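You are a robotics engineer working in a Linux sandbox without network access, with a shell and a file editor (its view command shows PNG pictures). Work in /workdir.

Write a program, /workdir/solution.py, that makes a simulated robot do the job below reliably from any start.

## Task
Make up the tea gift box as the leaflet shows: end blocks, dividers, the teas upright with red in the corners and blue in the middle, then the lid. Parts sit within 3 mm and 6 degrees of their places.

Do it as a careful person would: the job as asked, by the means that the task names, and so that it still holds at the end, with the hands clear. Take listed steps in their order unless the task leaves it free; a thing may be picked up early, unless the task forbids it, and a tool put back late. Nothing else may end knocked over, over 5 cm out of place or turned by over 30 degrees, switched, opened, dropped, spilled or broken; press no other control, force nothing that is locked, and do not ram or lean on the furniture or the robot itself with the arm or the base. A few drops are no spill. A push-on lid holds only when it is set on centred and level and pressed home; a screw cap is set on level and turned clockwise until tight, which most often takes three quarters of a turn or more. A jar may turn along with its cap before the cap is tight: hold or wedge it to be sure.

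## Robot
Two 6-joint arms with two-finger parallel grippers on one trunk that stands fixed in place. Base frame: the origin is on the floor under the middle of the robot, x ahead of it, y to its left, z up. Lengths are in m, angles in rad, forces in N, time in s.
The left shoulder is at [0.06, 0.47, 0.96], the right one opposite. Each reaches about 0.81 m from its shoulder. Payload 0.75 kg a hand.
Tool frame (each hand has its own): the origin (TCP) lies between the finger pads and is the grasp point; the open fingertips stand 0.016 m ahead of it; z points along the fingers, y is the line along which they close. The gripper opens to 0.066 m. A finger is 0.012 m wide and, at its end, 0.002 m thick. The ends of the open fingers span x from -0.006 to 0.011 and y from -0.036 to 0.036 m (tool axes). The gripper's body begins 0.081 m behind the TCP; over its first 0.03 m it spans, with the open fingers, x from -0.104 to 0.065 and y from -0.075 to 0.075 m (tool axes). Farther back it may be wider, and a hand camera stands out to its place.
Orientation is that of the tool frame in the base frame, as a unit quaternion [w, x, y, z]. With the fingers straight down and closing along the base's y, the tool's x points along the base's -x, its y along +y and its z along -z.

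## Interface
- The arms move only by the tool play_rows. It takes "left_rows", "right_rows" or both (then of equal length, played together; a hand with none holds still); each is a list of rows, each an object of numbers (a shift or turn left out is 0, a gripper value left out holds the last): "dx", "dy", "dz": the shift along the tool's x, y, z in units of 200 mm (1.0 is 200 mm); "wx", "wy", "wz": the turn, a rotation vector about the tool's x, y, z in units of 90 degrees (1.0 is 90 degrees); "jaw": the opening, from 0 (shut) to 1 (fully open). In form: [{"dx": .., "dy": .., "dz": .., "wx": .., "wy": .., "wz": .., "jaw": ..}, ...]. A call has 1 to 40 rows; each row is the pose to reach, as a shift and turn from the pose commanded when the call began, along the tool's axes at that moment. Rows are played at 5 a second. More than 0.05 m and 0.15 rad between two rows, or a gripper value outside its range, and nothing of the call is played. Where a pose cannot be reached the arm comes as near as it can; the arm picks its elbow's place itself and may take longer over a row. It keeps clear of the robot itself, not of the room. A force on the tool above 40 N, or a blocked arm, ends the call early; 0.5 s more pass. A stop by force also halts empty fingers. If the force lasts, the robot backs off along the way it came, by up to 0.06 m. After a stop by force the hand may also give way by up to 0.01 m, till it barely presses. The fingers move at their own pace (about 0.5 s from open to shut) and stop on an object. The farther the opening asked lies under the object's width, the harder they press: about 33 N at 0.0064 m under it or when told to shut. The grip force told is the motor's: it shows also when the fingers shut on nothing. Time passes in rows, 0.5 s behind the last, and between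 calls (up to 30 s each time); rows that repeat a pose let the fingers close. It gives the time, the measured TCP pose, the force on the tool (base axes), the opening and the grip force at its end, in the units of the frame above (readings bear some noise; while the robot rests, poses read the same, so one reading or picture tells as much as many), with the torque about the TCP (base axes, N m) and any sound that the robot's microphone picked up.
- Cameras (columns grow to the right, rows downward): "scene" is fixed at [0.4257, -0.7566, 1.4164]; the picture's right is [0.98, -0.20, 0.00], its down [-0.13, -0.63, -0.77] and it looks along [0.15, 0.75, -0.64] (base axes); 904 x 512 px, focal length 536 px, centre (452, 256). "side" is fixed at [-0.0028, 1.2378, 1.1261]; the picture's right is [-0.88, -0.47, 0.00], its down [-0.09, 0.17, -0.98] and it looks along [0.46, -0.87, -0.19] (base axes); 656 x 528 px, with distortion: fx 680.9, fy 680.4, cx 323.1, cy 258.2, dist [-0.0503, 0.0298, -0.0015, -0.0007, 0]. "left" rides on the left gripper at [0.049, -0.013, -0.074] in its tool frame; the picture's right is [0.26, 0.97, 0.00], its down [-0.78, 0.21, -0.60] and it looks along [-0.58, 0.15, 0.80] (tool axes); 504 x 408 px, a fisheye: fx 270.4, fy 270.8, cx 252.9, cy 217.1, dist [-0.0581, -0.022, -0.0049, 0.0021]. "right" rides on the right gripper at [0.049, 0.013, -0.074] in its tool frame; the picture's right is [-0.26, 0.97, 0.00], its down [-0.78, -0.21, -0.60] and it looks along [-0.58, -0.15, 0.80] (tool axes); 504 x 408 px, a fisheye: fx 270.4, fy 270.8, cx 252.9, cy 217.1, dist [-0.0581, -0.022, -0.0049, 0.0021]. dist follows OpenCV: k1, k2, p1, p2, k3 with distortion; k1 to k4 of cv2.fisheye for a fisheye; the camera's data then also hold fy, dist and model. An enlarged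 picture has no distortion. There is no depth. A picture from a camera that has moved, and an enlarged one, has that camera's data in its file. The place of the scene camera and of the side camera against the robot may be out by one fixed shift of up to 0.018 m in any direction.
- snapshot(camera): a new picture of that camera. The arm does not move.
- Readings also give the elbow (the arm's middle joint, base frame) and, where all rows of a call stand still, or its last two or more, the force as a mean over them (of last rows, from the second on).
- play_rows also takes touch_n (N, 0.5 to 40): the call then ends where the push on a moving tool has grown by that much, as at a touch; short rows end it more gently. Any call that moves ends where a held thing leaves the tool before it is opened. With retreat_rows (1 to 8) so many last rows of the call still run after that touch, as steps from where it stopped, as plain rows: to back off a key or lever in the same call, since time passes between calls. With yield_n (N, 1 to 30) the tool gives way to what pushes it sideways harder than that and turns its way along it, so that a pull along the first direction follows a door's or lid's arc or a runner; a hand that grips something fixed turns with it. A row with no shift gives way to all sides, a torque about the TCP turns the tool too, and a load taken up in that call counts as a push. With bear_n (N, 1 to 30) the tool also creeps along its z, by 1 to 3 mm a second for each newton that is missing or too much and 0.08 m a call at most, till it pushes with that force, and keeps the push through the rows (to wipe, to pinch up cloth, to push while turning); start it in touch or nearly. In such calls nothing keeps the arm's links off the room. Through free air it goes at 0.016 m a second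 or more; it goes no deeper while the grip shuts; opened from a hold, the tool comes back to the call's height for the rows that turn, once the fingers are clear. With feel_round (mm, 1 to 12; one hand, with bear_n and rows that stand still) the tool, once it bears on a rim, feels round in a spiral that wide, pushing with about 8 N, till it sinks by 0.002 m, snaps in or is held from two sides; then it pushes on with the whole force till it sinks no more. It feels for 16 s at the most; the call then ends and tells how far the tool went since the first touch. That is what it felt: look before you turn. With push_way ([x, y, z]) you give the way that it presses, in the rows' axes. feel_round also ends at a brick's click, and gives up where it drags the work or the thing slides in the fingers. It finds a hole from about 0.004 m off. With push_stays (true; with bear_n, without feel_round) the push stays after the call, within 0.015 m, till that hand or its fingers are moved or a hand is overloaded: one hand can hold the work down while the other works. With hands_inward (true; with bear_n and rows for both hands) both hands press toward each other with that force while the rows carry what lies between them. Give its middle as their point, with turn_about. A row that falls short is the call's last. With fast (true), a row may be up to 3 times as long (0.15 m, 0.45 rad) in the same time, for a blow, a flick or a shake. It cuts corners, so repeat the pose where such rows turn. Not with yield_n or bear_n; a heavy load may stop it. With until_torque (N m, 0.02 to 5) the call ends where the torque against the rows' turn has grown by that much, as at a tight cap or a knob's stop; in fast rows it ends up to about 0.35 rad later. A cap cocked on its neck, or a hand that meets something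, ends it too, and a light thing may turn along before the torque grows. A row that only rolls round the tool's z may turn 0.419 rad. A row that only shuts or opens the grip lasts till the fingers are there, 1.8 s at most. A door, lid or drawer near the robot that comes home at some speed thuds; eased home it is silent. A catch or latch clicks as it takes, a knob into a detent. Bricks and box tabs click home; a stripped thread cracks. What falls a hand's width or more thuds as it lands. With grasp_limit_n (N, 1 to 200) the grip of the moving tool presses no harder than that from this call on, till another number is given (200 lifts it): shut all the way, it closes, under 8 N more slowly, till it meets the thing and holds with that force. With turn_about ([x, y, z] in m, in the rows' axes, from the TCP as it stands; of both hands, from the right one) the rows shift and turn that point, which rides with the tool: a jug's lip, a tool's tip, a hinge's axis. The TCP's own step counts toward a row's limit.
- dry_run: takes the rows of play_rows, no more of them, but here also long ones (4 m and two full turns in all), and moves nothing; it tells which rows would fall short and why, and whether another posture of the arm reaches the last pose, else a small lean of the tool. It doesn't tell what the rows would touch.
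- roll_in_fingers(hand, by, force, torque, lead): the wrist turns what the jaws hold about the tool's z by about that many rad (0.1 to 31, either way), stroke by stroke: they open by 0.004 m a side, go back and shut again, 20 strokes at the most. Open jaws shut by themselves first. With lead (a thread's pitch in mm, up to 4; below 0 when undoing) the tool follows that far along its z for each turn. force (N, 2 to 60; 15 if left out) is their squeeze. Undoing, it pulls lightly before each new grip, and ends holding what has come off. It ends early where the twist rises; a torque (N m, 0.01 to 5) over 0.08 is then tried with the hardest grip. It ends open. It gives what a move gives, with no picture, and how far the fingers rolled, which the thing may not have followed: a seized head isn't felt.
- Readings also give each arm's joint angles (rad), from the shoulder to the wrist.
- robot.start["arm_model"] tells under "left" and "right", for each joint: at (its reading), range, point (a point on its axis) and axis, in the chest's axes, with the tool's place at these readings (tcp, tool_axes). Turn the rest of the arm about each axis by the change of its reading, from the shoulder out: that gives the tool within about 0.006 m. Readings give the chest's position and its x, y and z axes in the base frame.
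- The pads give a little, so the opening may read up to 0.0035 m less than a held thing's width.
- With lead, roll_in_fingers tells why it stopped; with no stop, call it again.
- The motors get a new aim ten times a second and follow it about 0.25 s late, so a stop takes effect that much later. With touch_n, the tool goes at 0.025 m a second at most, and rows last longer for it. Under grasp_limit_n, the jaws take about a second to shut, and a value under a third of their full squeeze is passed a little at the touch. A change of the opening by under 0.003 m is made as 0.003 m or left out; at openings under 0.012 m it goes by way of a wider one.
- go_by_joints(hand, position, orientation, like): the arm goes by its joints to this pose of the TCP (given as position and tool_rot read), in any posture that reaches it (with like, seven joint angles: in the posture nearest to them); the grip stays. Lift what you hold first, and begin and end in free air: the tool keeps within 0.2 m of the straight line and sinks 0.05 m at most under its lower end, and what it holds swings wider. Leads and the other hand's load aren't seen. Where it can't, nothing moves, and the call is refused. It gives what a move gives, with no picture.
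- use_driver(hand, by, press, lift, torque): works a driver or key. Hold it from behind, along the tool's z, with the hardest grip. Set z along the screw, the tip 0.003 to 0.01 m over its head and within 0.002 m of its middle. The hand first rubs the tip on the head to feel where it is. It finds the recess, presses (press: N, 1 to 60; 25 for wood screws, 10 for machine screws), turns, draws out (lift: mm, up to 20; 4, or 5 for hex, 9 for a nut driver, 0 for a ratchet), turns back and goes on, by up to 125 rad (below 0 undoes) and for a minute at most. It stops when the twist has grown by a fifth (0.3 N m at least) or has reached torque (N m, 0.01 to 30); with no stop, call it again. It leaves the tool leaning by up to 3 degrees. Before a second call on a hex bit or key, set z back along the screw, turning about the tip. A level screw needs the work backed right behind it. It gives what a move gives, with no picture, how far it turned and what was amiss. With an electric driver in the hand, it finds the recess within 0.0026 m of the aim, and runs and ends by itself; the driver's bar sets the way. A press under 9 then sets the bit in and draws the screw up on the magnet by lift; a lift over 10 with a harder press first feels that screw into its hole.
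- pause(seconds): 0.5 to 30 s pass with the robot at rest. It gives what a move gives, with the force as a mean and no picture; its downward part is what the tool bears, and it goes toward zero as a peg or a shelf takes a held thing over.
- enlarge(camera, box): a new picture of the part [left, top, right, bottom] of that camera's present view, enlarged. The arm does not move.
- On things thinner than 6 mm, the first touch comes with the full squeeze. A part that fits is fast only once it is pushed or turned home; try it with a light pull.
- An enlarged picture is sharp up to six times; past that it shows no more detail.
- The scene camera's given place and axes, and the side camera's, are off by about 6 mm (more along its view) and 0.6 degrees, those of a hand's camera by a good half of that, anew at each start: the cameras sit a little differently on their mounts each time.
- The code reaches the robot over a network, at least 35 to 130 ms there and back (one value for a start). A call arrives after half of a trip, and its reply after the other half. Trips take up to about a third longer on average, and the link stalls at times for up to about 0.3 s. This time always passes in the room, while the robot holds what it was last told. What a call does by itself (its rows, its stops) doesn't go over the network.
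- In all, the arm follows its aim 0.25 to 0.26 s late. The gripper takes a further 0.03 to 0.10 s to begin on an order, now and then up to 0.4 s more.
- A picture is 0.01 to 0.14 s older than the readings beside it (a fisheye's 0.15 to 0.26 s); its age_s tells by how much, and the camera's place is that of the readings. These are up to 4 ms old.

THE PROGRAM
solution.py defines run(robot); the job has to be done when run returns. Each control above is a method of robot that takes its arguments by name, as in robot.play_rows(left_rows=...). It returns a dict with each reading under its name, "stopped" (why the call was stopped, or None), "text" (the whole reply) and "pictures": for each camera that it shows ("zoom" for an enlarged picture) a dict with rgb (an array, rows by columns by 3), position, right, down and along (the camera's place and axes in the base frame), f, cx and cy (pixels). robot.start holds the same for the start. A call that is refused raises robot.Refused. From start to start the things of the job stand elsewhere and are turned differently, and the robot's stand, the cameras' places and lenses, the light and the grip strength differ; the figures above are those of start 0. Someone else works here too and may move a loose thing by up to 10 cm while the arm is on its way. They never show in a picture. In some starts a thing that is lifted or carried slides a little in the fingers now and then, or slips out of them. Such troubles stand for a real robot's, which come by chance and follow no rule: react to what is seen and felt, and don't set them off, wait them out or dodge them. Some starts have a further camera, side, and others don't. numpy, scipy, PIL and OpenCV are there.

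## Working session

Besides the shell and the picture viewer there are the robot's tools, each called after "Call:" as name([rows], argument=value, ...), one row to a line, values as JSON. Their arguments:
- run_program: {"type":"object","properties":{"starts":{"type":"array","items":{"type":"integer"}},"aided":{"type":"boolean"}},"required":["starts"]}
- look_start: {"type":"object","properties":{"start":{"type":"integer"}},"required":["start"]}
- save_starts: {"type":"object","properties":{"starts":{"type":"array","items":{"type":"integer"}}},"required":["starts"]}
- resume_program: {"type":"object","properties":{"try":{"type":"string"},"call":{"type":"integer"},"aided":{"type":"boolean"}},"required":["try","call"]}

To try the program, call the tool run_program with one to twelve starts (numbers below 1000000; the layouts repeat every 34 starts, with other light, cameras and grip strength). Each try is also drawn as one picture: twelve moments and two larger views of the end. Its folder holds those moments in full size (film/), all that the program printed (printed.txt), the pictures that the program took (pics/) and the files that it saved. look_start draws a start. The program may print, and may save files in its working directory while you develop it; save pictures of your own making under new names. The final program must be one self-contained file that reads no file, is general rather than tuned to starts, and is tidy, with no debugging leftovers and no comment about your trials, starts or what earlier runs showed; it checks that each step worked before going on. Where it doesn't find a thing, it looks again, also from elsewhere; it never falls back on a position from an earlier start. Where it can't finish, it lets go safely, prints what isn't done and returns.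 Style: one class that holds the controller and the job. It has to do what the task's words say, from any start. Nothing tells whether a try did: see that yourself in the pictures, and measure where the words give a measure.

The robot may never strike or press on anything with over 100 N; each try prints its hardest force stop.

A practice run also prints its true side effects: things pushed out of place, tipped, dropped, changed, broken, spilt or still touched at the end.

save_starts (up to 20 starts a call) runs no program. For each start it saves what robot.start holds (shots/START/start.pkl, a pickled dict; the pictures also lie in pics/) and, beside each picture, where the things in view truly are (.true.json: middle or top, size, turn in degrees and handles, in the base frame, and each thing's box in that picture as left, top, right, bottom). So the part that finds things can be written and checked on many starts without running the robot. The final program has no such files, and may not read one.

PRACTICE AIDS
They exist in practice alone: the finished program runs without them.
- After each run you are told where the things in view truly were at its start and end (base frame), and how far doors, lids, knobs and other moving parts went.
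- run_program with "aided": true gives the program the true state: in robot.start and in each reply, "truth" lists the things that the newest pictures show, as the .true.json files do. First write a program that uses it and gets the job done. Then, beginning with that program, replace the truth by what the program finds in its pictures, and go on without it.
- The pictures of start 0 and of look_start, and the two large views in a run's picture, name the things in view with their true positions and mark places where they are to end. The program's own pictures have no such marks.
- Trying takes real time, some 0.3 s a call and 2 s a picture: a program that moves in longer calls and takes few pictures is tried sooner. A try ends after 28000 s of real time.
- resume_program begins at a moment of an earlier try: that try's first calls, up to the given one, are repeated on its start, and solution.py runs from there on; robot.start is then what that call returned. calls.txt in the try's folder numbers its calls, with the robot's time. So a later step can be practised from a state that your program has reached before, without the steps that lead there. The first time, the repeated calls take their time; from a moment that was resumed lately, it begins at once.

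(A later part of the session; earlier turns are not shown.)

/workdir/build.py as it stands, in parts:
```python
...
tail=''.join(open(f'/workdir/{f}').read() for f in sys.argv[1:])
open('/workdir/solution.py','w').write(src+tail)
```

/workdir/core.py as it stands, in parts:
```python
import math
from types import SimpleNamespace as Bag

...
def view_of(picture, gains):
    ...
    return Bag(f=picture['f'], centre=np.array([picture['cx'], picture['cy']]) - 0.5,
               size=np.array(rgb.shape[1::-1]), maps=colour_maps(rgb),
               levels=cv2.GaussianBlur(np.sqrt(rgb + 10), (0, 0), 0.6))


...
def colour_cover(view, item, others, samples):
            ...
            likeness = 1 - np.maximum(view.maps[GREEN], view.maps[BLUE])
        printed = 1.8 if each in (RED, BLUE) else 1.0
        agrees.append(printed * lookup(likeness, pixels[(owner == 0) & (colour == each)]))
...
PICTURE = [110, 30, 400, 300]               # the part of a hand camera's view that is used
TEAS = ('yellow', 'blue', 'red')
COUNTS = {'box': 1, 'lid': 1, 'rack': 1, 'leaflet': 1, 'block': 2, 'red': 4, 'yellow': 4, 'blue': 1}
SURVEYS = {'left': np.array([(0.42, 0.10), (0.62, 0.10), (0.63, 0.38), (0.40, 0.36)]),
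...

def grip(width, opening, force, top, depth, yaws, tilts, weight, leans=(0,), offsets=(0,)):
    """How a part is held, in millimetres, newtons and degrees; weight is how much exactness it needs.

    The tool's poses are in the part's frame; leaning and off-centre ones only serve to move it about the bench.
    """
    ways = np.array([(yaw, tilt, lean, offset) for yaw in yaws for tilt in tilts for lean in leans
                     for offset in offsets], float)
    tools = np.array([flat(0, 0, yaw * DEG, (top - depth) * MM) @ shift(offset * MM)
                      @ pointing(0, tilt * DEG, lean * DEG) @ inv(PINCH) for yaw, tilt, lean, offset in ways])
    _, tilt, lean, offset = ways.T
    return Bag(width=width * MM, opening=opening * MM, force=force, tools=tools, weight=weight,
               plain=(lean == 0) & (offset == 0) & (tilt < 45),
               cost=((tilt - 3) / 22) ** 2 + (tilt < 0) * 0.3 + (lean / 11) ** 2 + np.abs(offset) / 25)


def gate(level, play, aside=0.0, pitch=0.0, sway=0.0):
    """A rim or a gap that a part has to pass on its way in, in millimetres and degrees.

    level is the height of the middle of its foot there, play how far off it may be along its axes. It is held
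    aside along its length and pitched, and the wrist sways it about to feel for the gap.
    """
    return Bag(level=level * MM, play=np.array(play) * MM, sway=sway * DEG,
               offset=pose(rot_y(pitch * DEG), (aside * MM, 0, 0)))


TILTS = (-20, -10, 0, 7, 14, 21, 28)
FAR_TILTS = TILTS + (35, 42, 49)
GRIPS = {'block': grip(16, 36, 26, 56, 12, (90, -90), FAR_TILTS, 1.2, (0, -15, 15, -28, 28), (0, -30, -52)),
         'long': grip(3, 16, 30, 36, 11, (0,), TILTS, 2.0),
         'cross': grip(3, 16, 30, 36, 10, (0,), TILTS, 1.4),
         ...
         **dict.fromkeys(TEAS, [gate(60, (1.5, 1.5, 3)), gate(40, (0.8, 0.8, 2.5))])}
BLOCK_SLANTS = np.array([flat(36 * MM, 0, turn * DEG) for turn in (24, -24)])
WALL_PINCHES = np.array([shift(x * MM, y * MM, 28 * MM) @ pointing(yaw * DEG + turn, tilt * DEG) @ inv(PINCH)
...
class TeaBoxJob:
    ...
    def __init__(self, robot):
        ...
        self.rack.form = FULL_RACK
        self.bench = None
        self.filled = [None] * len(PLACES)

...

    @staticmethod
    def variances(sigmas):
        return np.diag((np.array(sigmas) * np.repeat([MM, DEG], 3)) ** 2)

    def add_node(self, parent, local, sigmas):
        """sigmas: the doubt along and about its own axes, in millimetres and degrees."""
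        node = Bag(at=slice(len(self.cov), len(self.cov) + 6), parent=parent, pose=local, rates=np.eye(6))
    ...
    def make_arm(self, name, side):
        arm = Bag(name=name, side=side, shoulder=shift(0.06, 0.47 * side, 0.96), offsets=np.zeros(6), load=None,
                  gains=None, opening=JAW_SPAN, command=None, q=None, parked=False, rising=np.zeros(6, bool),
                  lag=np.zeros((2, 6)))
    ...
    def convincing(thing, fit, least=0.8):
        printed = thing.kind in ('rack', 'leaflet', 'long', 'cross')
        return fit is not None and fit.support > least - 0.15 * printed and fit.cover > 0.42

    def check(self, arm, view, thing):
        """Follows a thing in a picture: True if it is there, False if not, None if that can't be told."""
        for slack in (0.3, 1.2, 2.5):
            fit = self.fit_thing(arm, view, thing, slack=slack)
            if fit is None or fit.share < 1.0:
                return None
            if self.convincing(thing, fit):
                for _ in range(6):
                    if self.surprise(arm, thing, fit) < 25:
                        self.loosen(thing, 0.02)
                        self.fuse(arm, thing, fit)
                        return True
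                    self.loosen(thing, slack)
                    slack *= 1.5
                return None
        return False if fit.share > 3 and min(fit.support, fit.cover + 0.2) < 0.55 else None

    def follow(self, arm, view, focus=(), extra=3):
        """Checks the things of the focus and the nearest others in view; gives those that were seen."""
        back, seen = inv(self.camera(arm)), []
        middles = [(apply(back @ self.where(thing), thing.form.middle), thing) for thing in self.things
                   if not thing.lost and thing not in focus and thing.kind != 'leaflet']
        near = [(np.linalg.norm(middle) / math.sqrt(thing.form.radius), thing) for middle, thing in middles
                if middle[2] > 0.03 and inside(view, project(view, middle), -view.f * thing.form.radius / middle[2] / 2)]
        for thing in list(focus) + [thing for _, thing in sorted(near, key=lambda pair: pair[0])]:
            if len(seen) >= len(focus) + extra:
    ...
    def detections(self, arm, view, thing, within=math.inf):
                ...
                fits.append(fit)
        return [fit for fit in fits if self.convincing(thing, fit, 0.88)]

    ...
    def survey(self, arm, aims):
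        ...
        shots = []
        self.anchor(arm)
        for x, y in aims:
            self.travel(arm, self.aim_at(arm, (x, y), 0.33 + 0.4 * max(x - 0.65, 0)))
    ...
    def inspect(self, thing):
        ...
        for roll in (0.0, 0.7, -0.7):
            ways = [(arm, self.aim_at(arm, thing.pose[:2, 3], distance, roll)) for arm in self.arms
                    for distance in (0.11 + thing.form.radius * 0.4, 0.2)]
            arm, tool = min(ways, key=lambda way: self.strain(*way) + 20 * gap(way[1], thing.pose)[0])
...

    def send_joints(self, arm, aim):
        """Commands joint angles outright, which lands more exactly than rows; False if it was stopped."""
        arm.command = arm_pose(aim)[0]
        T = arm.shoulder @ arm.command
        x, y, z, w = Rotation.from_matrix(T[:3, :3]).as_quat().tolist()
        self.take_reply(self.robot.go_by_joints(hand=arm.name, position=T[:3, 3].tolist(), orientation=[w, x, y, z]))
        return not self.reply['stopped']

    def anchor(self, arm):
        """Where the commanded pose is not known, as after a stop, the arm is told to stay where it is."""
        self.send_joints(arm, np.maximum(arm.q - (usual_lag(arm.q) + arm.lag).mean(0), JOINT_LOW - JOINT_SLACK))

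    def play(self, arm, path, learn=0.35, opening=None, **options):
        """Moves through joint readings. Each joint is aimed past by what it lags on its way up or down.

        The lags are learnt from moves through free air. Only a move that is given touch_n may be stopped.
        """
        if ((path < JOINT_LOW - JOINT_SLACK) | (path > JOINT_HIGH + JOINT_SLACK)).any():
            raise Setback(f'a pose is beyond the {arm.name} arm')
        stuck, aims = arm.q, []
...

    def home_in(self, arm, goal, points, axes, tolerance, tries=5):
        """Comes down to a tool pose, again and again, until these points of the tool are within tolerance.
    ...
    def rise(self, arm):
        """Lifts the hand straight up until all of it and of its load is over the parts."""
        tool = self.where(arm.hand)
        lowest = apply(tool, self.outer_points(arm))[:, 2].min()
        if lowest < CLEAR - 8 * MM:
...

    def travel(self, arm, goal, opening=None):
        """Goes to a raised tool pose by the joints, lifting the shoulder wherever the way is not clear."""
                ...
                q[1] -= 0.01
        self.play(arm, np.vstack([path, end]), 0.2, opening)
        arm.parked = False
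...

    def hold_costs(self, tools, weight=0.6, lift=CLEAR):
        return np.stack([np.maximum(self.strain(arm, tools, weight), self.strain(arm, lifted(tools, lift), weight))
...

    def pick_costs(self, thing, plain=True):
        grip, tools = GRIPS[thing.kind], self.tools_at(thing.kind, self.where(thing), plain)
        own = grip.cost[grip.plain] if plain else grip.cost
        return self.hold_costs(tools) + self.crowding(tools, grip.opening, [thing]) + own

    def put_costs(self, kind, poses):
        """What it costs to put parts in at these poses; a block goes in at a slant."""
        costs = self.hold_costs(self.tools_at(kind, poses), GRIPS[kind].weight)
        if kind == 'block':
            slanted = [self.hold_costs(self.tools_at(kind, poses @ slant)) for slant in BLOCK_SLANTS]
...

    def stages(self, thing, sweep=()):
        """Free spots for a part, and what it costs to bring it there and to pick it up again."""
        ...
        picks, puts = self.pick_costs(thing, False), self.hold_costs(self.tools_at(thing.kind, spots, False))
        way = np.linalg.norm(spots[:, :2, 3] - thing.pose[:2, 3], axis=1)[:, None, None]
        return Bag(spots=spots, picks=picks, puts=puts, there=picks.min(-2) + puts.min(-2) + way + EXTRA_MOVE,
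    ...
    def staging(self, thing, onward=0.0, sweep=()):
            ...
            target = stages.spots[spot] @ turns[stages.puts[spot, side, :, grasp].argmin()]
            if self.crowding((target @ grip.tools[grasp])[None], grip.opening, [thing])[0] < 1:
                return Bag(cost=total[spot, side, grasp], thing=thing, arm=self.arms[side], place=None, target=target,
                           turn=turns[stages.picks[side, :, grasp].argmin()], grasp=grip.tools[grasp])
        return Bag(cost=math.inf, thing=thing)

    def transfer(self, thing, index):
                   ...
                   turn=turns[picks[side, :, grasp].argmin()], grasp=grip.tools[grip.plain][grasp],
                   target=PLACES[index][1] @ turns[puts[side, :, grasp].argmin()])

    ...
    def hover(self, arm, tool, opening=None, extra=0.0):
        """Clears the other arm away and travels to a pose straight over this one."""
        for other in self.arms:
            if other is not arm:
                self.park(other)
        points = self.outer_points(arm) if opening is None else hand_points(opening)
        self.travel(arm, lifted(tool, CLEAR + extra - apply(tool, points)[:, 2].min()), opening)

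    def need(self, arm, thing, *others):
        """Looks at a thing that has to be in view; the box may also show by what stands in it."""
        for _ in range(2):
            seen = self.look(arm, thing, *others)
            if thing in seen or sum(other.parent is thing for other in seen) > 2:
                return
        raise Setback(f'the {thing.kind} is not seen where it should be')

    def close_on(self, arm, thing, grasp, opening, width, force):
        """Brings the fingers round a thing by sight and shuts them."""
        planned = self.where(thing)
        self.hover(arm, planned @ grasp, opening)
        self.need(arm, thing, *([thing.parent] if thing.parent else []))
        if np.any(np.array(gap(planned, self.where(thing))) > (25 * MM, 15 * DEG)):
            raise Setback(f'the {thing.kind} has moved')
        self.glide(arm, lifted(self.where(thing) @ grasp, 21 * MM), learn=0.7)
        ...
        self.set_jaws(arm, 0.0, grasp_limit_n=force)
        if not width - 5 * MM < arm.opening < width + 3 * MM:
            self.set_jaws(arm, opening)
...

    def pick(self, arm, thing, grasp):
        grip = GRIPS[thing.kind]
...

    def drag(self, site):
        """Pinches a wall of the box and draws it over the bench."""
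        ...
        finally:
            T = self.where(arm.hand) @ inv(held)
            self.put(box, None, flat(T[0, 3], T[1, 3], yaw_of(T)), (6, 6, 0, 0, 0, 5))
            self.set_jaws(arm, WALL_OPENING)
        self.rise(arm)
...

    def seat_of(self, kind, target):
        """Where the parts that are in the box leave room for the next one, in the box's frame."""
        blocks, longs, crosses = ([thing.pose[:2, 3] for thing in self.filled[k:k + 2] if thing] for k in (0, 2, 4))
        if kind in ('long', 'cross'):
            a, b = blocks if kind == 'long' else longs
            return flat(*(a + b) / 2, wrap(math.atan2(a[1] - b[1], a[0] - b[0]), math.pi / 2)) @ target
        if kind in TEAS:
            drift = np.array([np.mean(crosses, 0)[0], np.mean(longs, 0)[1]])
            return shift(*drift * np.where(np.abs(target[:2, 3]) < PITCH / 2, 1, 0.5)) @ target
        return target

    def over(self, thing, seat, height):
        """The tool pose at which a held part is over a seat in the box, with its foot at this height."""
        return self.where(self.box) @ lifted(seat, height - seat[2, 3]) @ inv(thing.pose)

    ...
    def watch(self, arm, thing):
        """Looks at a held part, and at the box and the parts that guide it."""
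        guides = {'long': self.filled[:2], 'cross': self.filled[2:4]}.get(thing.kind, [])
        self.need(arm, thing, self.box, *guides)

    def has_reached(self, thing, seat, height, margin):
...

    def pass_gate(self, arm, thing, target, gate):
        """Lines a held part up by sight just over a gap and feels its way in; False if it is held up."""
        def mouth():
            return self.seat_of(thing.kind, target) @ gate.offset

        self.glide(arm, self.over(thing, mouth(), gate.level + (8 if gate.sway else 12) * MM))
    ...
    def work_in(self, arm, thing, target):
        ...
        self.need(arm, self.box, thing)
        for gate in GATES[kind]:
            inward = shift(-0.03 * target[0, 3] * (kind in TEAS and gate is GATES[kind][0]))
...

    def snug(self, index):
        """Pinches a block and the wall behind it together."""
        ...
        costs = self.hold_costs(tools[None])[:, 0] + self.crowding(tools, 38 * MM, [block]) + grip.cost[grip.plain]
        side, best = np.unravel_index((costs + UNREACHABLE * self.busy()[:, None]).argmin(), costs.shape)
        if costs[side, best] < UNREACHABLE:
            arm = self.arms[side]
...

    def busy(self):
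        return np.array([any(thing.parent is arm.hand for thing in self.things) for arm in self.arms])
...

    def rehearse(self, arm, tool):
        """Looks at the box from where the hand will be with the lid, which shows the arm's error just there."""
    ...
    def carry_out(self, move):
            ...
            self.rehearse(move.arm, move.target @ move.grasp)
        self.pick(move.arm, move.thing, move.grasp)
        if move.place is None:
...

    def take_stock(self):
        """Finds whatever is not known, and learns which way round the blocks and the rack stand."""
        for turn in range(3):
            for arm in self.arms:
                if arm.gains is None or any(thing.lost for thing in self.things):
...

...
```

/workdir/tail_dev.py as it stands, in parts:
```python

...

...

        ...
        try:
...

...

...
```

```bash
cd /workdir; rm -rf old/src_022; cp -r src old/src_022; rm -rf runs/01[0-8]_* ; cat > /tmp/e1.py <<'E'
import sys; sys.path.insert(0,'/workdir')
from ed import *
V='src/30_vision.py'; G='src/35_grasps.py'; M='src/40_model.py'; L='src/45_look.py'; MV='src/50_move.py'; P='src/55_plan.py'; H='src/60_handle.py'; J='src/70_job.py'
# vision: glare
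sub(V,"""               size=np.array(rgb.shape[1::-1]), maps=colour_maps(rgb),
""","""               size=np.array(rgb.shape[1::-1]), maps=colour_maps(rgb),
               glare=ramp(picture['rgb'][..., 0].astype(np.float32), 235, 250),
""")
sub(V,"""        printed = 1.8 if""","""        elif each == YELLOW:
            likeness = np.maximum(likeness, 0.5 * view.glare)
        printed = 1.8 if""")
# grips
cut(G,"def grip(","TILTS = ",'''def grip(width, opening, force, top, depth, yaws, tilts, weight, leans=(0,), offsets=(0,)):
    """How a part is held, in millimetres, newtons and degrees; weight is how much exactness it needs.

    The tool's poses are in the part's frame. Leaning and off-centre ones only serve to move it about the
    bench; held are the poses once the part has turned square to the fingers.
    """
    def tools(ways):
        return np.array([flat(0, 0, yaw * DEG, (top - depth) * MM) @ shift(offset * MM)
                         @ pointing(0, tilt * DEG, lean * DEG) @ inv(PINCH) for yaw, tilt, lean, offset in ways])

    ways = np.array(list(itertools.product(yaws, tilts, leans, offsets)), float)
    _, tilt, lean, offset = ways.T
    return Bag(width=width * MM, opening=opening * MM, force=force, weight=weight, tools=tools(ways),
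               held=tools(ways * (1, 1, 0, 1)), plain=(lean == 0) & (offset == 0) & (tilt < 45),
               cost=((tilt - 3) / 22) ** 2 + (tilt < 0) * 0.3 + (lean / 7) ** 2 + np.abs(offset) / 25)


def gate(level, play, search=(0, 0), aside=0.0, pitch=0.0, sway=0.0):
    """A rim or a gap that a part has to pass on its way in, in millimetres and degrees.

    level is the height of the middle of its foot there, play how far off it may be along its own axes, and
    search how far apart further tries are along the box's. It is held aside along its length and pitched,
    and the wrist sways it about to feel for the gap.
    """
    return Bag(level=level * MM, play=np.array(play) * MM, search=np.array(search) * MM, sway=sway * DEG,
               offset=pose(rot_y(pitch * DEG), (aside * MM, 0, 0)))


''')
cut(G,"GATES = ","BLOCK_SLANTS",'''GATES = {'block': [gate(40, (4, 3, 3), (2, 2))],
         'long': [gate(67.2, (1.2, 1.0, 2), (1.0, 0.5), pitch=-5, sway=2.2),
                  gate(54.3, (4, 4, 7), (0.8, 0.3), aside=-1.5, pitch=-5, sway=2.2)],
         'cross': [gate(40, (0.9, 0.9, 2), (0.6, 1.1))],
         **dict.fromkeys(TEAS, [gate(60, (1.5, 1.5, 3), (-1.5, 0.5)), gate(40, (0.8, 0.8, 2.5), (1.3, 1.5))])}
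PROBES = ((0, 0), (1, 1), (1, -1), (-1, 1), (-1, -1), (0, 0))
''')
sub('src/10_geom.py',"import math\n","import itertools\nimport math\n")
# model
sub(M,"""        self.bench = None
""","""        self.bench, self.move, self.setbacks, self.drift = None, None, 0, np.zeros(2)
""")
sub(M,"offsets=np.zeros(6), load=None,\n                  gains=None,","offsets=np.zeros(6),\n                  gains=None,")
# check
cut(L,"    def check(","    def follow(",'''    def check(self, arm, view, thing):
        """Follows a thing in a picture: True if it is there, False if not, None if that can't be told."""
        best = None
        for slack in (0.3, 1.2, 2.5):
            fit = self.fit_thing(arm, view, thing, slack=slack)
            if fit is None or fit.share < 1.0:
                break
            if best is None or fit.support > best.support + 0.06:
                best, needed = fit, slack
            if self.convincing(thing, best, 0.82):
                break
        if best is None:
            return None
        if not self.convincing(thing, best, 0.7 if needed < 1 else 0.76):
            return False if best.share > 3 and min(best.support, best.cover + 0.2) < 0.55 else None
        for _ in range(6):
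            if self.surprise(arm, thing, best) < 25:
                self.loosen(thing, 0.02)
                self.fuse(arm, thing, best)
                return True
            self.loosen(thing, needed)
            needed *= 1.5
        return None

''')
sub(L,"fit.support > least - 0.15 * printed and","fit.support > least - 0.12 * printed and")
sub(L,"self.convincing(thing, fit, 0.88)]","self.convincing(thing, fit, 0.88 - 0.03 * (thing.kind in ('rack', 'leaflet')))]")
sub(L,"""        self.anchor(arm)
        for x, y in aims:""","""        self.make_room(arm)
        for x, y in aims:""")
sub(L,"""            ways = [(arm, self.aim_at(arm, thing.pose[:2, 3], distance, roll)) for arm in self.arms
""","""            ways = [(arm, self.aim_at(arm, thing.pose[:2, 3], distance, roll)) for arm in self.free_arms()
""")
# move
cut(MV,"    def send_joints(","    def play(",'''    def send_joints(self, arm, aim):
        """Commands joint angles outright, which lands more exactly than rows; False if it was stopped."""
        goal = arm_pose(aim)[0]
        T = arm.shoulder @ goal
        x, y, z, w = Rotation.from_matrix(T[:3, :3]).as_quat().tolist()
        try:
            reply = self.robot.go_by_joints(hand=arm.name, position=T[:3, 3].tolist(), orientation=[w, x, y, z])
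        except self.robot.Refused:
            return self.send(arm, [goal], None)
        arm.command = goal
        self.take_reply(reply)
        return not reply['stopped']

    def anchor(self, arm):
        """Where the commanded pose is not known, as after a stop, the arm is told to stay where it is."""
        arm.command = arm_pose(arm.q)[0]
        self.send_joints(arm, np.maximum(arm.q - (usual_lag(arm.q) + arm.lag).mean(0), JOINT_LOW - JOINT_SLACK))

''')
cut(MV,"    def play(","    def home_in(",'''    def play(self, arm, path, learn=0.35, opening=None):
        """Moves through joint readings. Each joint is aimed past by what it lags on its way up or down.

        The lags are learnt from moves through free air.
        """
        if ((path < JOINT_LOW - JOINT_SLACK) | (path > JOINT_HIGH + JOINT_SLACK)).any():
            raise Setback(f'a pose is beyond the {arm.name} arm')
        stuck, aims, arm.parked = arm.q, [], False
        for q in path:
            moves = np.abs(q - stuck) > 2.5e-3
            arm.rising, stuck = np.where(moves, q > stuck, arm.rising), np.where(moves, q, stuck)
            aims.append(q - np.where(arm.rising, *(usual_lag(q) + arm.lag)))
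        if len(aims) == 1 and opening is None:
            arrived = self.send_joints(arm, aims[0])
        else:
            arrived = self.send(arm, [arm_pose(q)[0] for q in aims], opening)
        if not arrived:
            why = self.reply['stopped']
            self.anchor(arm)
            raise Setback(why)
        miss = np.clip(arm.q - path[-1], -0.012, 0.012) * np.where([arm.rising, ~arm.rising], 1, 0.2)
        arm.lag = np.clip(arm.lag + learn * miss, -0.014, 0.014)

    def line(self, arm, goal, step=25 * MM):
        """The joint readings on the straight way to a tool pose."""
        start = self.where(arm.hand)
        distance, angle = gap(start, goal)
        count = int(max(distance / step, angle / 0.12)) + 1
        return self.joints_for(arm, np.array([between(start, goal, (k + 1) / count) for k in range(count)]))

    def glide(self, arm, goal, step=25 * MM, learn=0.35):
        self.play(arm, self.line(arm, goal, step), learn)

    def lift(self, arm, height):
        """Lifts the hand as straight as its joints allow."""
        path = self.line(arm, lifted(self.where(arm.hand), height))
        self.play(arm, np.clip(path, JOINT_LOW - JOINT_SLACK, JOINT_HIGH + JOINT_SLACK))

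''')
cut(MV,"        tool = self.where(arm.hand)\n        lowest =","    def travel(",'''        lowest = apply(self.where(arm.hand), self.outer_points(arm))[:, 2].min()
        if lowest < CLEAR - 8 * MM:
            self.lift(arm, CLEAR - lowest)

''')
cut(MV,"        self.play(arm, np.vstack([path, end]), 0.2, opening)",None,'''        path = np.vstack([np.clip(path, JOINT_LOW - JOINT_SLACK, JOINT_HIGH + JOINT_SLACK), end])
        self.play(arm, path, 0.2, opening)

    def park(self, arm):
        if not arm.parked:
            self.travel(arm, shift(0.3, 0.62 * arm.side, 0.27) @ pointing(0.5 * arm.side))
            arm.parked = True

    def make_room(self, arm):
        for other in self.arms:
            if other is not arm:
                self.park(other)

    def free_arms(self):
        return [arm for arm in self.arms if self.move is None or arm is not self.move.arm]
''')
# plan
cut(P,"    @staticmethod\n    def tools_at(","    def hold_costs(",'''    @staticmethod
    def tools_at(kind, poses, grasps=None):
        grasps = GRIPS[kind].tools[GRIPS[kind].plain] if grasps is None else grasps
        return (poses[..., None, :, :] @ symmetries(SHAPES[kind]))[..., None, :, :] @ grasps

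''')
cut(P,"    def pick_costs(","    def put_costs(",'''    def pick_costs(self, thing, plain=True):
        """After setbacks these are shaken up, so that the same grasp is not tried again and again."""
        grip = GRIPS[thing.kind]
        chosen = grip.plain | (not plain)
        tools = self.tools_at(thing.kind, self.where(thing), grip.tools[chosen])
        costs = self.hold_costs(tools) + self.crowding(tools, grip.opening, [thing]) + grip.cost[chosen]
        return costs + self.rng.uniform(0, 1.5 * min(max(self.setbacks - 1, 0), 4), costs.shape)

''')
cut(P,"    def stages(","        way = np.linalg.norm(spots",'''    def free_spots(self, thing, sweep=()):
        """Poses on the bench at which a part is clear of the others and of the box's way."""
        spots = self.free_poses(thing.form, 700, 0.0)
        obstacles = [(other.form, other.pose) for other in self.on_bench() if other is not thing]
        for form, T in obstacles + [(self.box.form, T) for T in sweep]:
            spots = spots[flat_distance(thing.form, spots, apply(T, footprint(form))) > 24 * MM]
        return spots

    def stages(self, thing, sweep=()):
        """Free spots for a part, and what it costs to bring it there and to pick it up again."""
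        spots, grip = self.free_spots(thing, sweep), GRIPS[thing.kind]
        picks, puts = self.pick_costs(thing, False), self.hold_costs(self.tools_at(thing.kind, spots, grip.held))
''')
sub(P,"self.crowding((target @ grip.tools[grasp])[None]","self.crowding((target @ grip.held[grasp])[None]")
sub(P,"grasp=grip.tools[grasp])\n","grasp=grip.tools[grasp],\n                           held=grip.held[grasp])\n")
sub(P,"""                   target=PLACES[index][1] @ turns[puts[side, :, grasp].argmin()])""","""                   held=grip.held[grip.plain][grasp], target=PLACES[index][1] @ turns[puts[side, :, grasp].argmin()])""")
# handle
sub(H,"""        for other in self.arms:
            if other is not arm:
                self.park(other)
        points = self.outer""","""        self.make_room(arm)
        points = self.outer""")
cut(H,"    def need(","    def close_on(",'''    def need(self, arm, thing, *others):
        """Looks at a thing that has to be in view; the box may also show by what stands in it."""
        for _ in range(2):
            seen = self.look(arm, thing, *others)
            if thing in seen or sum(other.parent is thing for other in seen) > 2:
                return
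        thing.lost |= thing.parent is None and self.setbacks > 0
        raise Setback(f'the {thing.kind} is not seen where it should be')

    @staticmethod
    def grips(arm, width):
        """Whether the shut fingers have something of this width between them."""
        return max(width - 5 * MM, 0.7 * MM) < arm.opening < width + 3 * MM

''')
sub(H,"if not width - 5 * MM < arm.opening < width + 3 * MM:","if not self.grips(arm, width):")
cut(H,"    def pick(","    def drag(",'''    def pick(self, move):
        arm, thing, grip = move.arm, move.thing, GRIPS[move.thing.kind]
        self.close_on(arm, thing, move.grasp, grip.opening, grip.width, grip.force)
        off = untwist(inv(PINCH) @ inv(self.where(arm.hand)) @ self.where(thing) @ move.grasp @ PINCH)
        kept = (1, 0, 1, 0, 1, len(thing.form.drums))
        sigmas = (1.5, 0.25, 0.25, 0.6, 0.5, 0.35) if grip.width < 5 * MM else (1.2, 1.2, 1.1, 1.2, 1.2, 0.7)
        self.put(thing, arm.hand, PINCH @ twist(off * kept) @ inv(move.held @ PINCH), sigmas)
        self.move, move.tries = move, 0
        self.rise(arm)
        self.need(arm, thing)

    def lay_on_bench(self, thing, T, doubt):
        self.put(thing, None, flat(T[0, 3], T[1, 3], yaw_of(T)), (doubt, doubt, 0, 0, 0, doubt))

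    def set_down(self, arm, thing, target):
        self.hover(arm, target @ inv(thing.pose))
        self.look(arm, thing, extra=3)
        self.glide(arm, lifted(target, 12 * MM) @ inv(thing.pose), learn=0.7)
        self.look(arm, thing)
        self.glide(arm, lifted(target, -0.5 * MM) @ inv(thing.pose), step=6 * MM, learn=0)
        self.set_jaws(arm, GRIPS[thing.kind].opening)
        self.lay_on_bench(thing, self.where(thing), 4)
        self.move = None
        self.lift(arm, 25 * MM)
        self.need(arm, thing)

    def set_aside(self, arm, thing):
        """Sets a held part down at the handiest free spot."""
        spots = self.free_spots(thing)
        tools = spots @ inv(thing.pose)
        costs = (self.hold_costs(tools[None])[self.arms.index(arm), 0]
                 + self.crowding(tools, GRIPS[thing.kind].opening, [thing]))
        self.set_down(arm, thing, spots[costs.argmin()])

''')
sub(H,"""            T = self.where(arm.hand) @ inv(held)
            self.put(box, None, flat(T[0, 3], T[1, 3], yaw_of(T)), (6, 6, 0, 0, 0, 5))
""","""            self.lay_on_bench(box, self.where(arm.hand) @ inv(held), 6)
""")
cut(H,"    def seat_of(","    def over(",'''    def seat_of(self, kind, target):
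        """Where the parts that are in the box leave room for the next one, in the box's frame."""
        if kind in ('long', 'cross'):
            a, b = (thing.pose[:2, 3] for thing in self.guides(kind))
            return flat(*(a + b) / 2, wrap(math.atan2(a[1] - b[1], a[0] - b[0]), math.pi / 2)) @ target
        if kind in TEAS:
            middle = np.abs(target[:2, 3]) < PITCH / 2
            return shift(*np.where(middle, self.drift, self.drift / 2 + 0.7 * MM * np.sign(target[:2, 3]))) @ target
        return target

    def guides(self, kind):
        return {'long': self.filled[:2], 'cross': self.filled[2:4]}.get(kind, [])

''')
sub(H,"""        guides = {'long': self.filled[:2], 'cross': self.filled[2:4]}.get(thing.kind, [])
        self.need(arm, thing, self.box, *guides)
""","""        self.need(arm, thing, self.box, *self.guides(thing.kind))
""")
sub(H,'''    def pass_gate(self, arm, thing, target, gate):
        """Lines a held part up by sight just over a gap and feels its way in; False if it is held up."""
        def mouth():
            return self.seat_of(thing.kind, target) @ gate.offset
''','''    def pass_gate(self, arm, thing, target, gate, nudge):
        """Lines a held part up by sight just over a gap and feels its way in; False if it is held up."""
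        def mouth():
            return shift(*nudge) @ self.seat_of(thing.kind, target) @ gate.offset
''')
cut(H,"        for gate in GATES[kind]:","    def snug(",'''        outward = np.where(target[:2, 3] < -MM, -1, 1)
        for gate in GATES[kind]:
            inward = -0.04 * target[:2, 3] * (kind in TEAS and gate is GATES[kind][0], 0)
            nudges = inward + PROBES * gate.search * outward * (1 + 0.3 * (self.move.tries - 1))
            nudge = next((nudge for nudge in nudges if self.pass_gate(arm, thing, target @ slant, gate, nudge)), None)
            if nudge is None:
                return False
        if kind == 'block':
            return self.fit_block(arm, thing, target)
        seat = shift(*nudge / 2) @ self.seat_of(kind, target)
        drop = self.drop_height(self.over(thing, seat, rest)[None], thing)[0] if kind in TEAS else 0.0
        return self.sink(arm, thing, seat, rest + min(drop, 20 * MM) + 1 * MM)

    def insert(self, arm, thing, index, target):
        """Puts a held part in its place in the box and lets it go."""
        if not self.work_in(arm, thing, target):
            raise Setback(f'the {thing.kind} does not go in')
        self.set_jaws(arm, GRIPS[thing.kind].width + (7 if thing.kind in TEAS else 13) * MM)
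        self.put(thing, self.box, target, (1.2, 1.2, 0.6, 0.6, 0.6, 1.2))
        self.filled[index], self.move = thing, None
        self.lift(arm, 25 * MM)
        self.confirm(arm, index, target)

    def confirm(self, arm, index, target):
        """Looks whether a part lies in its place; one that does not counts as spare again."""
        thing = self.filled[index]
        for tries in range(3):
            seen = thing in self.view_box(arm, 0.5 * tries)
            if seen and (tries or gap(thing.pose, target)[0] < 4.5 * MM):
                break
            self.put(thing, self.box, lifted(target, 5 * MM), (4, 4, 9, 4, 4, 4))
        if not seen or thing.pose[2, 3] - target[2, 3] > 5 * MM or lean_of(thing.pose) > 5 * DEG:
            self.filled[index], thing.lost = None, not seen
            raise Setback(f'the {thing.kind} does not lie in its place')

''')
cut(H,"        side, best = np.unravel_index((costs + UNREACHABLE * self.busy()","        if costs[side, best]",'''        costs[[arm not in self.free_arms() for arm in self.arms]] = UNREACHABLE
        side, best = np.unravel_index(costs.argmin(), costs.shape)
''')
cut(H,"    def busy(","    def rehearse(",'''    def view_box(self, arm, turn=0.0):
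        """Looks into the box from above."""
        tools = np.array([self.aim_at(arm, self.box.pose[:2, 3], 0.13, roll) for roll in (0, 0.8, -0.8, 1.6, -1.6)])
        turns = np.abs(self.joints_for(arm, tools)[:, 5] - arm.q[5] - turn)
        self.travel(arm, tools[np.argmin(self.strain(arm, tools) + turns)], JAW_SPAN)
        return self.look(arm, self.box, *[thing for thing in self.filled if thing], extra=0)

''')
cut(H,"        self.pick(move.arm, move.thing, move.grasp)",None,'''        self.pick(move)
        self.deliver()

    def deliver(self):
        """Takes the held part where it is to go. One that keeps failing is set aside, to be taken anew."""
        move = self.move
        move.tries += 1
        if move.tries > 2 and move.thing.kind not in DIVIDERS:
            self.set_aside(move.arm, move.thing)
        elif move.place is None:
            self.set_down(move.arm, move.thing, move.target)
        else:
            self.insert(move.arm, move.thing, move.place, move.target)
''')
sub(G,"TEAS = ('yellow', 'blue', 'red')\n","TEAS, DIVIDERS = ('yellow', 'blue', 'red'), ('long', 'cross')\n")
sub(H,"if kind in ('long', 'cross'):","if kind in DIVIDERS:")
sub(L,"thing.kind in ('rack', 'leaflet', 'long', 'cross')","thing.kind in ('rack', 'leaflet') + DIVIDERS")
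cut(J,"    def take_stock(",None,'''    def take_stock(self):
        """Finds whatever is not known, and learns which way round the blocks and the rack stand."""
        for thing in self.things:
            if thing.lost and self.bench is not None:
                spot = self.where(thing)[:2, 3]
                self.survey(min(self.free_arms(), key=lambda arm: -arm.side * spot[1]), [spot])
        for turn in range(3):
            for arm in self.arms:
                if arm.gains is None or any(thing.lost for thing in self.things):
                    aside = self.rng.uniform(-0.06, 0.06, 2) * (turn + self.setbacks > 0)
                    self.survey(arm, SURVEYS[arm.name] + aside)
        for thing in self.things:
            if thing.lost:
                raise Setback(f'a {thing.kind} is not found')
            if not thing.sides_known:
                self.inspect(thing)
        if self.bench is None:
            corners = np.vstack([apply(thing.pose, corners_of(thing.form)) for thing in self.on_bench()])
            self.bench = np.array([corners.min(0), corners.max(0)])[:, :2]
            self.split_rack()

    def step(self):
        """Fills one more place, or brings a part nearer to it."""
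        self.take_stock()
        places = self.open_places()
        for index, block in enumerate(self.filled[:2]):
            if block and places[0] in (2, 3):
                if apply(inv(PLACES[index][1]) @ block.pose, [(0, -0.068, 0), (0, 0.068, 0)])[:, 0].max() > 1.5 * MM:
                    self.snug(index)
        if self.move:
            return self.deliver()
        if not any(thing.kind in TEAS for thing in self.filled if thing):
            if all(self.filled[:6]):
                middles = np.array([thing.pose[:2, 3] for thing in self.filled[2:6]])
                self.drift = np.clip([middles[2:, 0].mean(), middles[:2, 1].mean()], -MM, MM)
            self.move_box(places)
        self.carry_out(self.next_move(places))

    def recover(self):
        """After a setback, a part that has left the fingers counts as lost."""
        if self.move:
            arm, thing = self.move.arm, self.move.thing
            self.take_reply(self.robot.pause(seconds=1.0))
            if not self.grips(arm, GRIPS[thing.kind].width):
                self.lay_on_bench(thing, self.where(thing), 30)
                thing.lost, self.move = True, None
                self.set_jaws(arm, JAW_SPAN)

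    def do_job(self):
        for arm in self.arms:
            self.anchor(arm)
        done = 0
        for _ in range(120):
            if all(self.filled) or self.setbacks > 8:
                break
            try:
                self.step()
            except Setback as trouble:
                print('Setback:', trouble)
                self.setbacks += 1
                self.recover()
            if sum(map(bool, self.filled)) > done:
                done, self.setbacks = sum(map(bool, self.filled)), 0
        self.wind_up()

    def wind_up(self):
        """Sets down what is still held, takes the hands away and tells how the job stands."""
        for _ in range(3):
            try:
                if self.move:
                    self.set_aside(self.move.arm, self.move.thing)
                for arm in self.arms:
                    self.park(arm)
                break
            except Setback:
                self.recover()
        missing = [kind for (kind, _), thing in zip(PLACES, self.filled) if thing is None]
        print('Not done, still to be put in: ' + ', '.join(missing) if missing else 'The gift box is made up.')
''')
open('/workdir/src/80_run.py','w').write('''

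def run(robot):
    TeaBoxJob(robot).do_job()
''')
T='tail_dev.py'
sub(T,"def play(s, arm, path, learn=0.35, opening=None, **k):","def play(s, arm, path, learn=0.35, opening=None):")
sub(T,"super().play(arm, path, learn, opening, **k)","super().play(arm, path, learn, opening)")
sub(T,"""        super().carry_out(m)
        s.say('DONE', m.thing.kind, untwist(inv(m.target) @ m.thing.pose) / U6)
""","""        super().carry_out(m)

    def deliver(s):
        m = s.move
        if m.tries: s.say('NOTE again', m.tries)
        super().deliver()
        s.say('DONE', m.thing.kind, untwist(inv(m.target) @ m.thing.pose) / U6)

    def recover(s):
        import sys
        s.say('SETBACK', sys.exc_info()[1])
        super().recover()

    def survey(s, arm, aims):
        s.say('SURVEY' if s.bench is None else 'NOTE survey', arm.name, len(aims), [t.kind for t in s.things if t.lost] if s.bench is not None else '')
        super().survey(arm, aims)
""")
sub(T,"""    def view_box(s, arm):
        r = super().view_box(arm)""","""    def view_box(s, arm, *a):
        r = super().view_box(arm, *a)""")
sub(T,"""    def pass_gate(s, arm, thing, target, gate):
        n = s.robot.n
        r = super().pass_gate(arm, thing, target, gate)""","""    def pass_gate(s, arm, thing, target, gate, *a):
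        n = s.robot.n
        r = super().pass_gate(arm, thing, target, gate, *a)""")
cut(T,"    try:\n        troubles = 0","    except Exception:",'''    try:
        job.do_job()
''')
E
python /tmp/e1.py && python build.py tail.py tail_dev.py && python -m pyflakes core.py; grep -n "let_go\|busy\|\.load" src/*
```

```text
python3.13: No module named pyflakes
```

```bash
cd /workdir; python - <<'E'
from ed import *
sub('src/60_handle.py',"(1 + 0.3 * (self.move.tries - 1))","(0.7, 1.0, 1.4)[self.move.tries % 3]")
sub('tail_dev.py',"CFG = json.load(open('/workdir/cfg.json')) if (json := __import__('json')) else None","CFG = @CFG@")
sub('build.py',"write(src+tail)","write(src+tail.replace('@CFG@',open('/workdir/cfg.json').read().strip()))")
E
echo '{}' > cfg.json; python build.py tail.py tail_dev.py; python -c "import solution"
```

```text
(no output)
```

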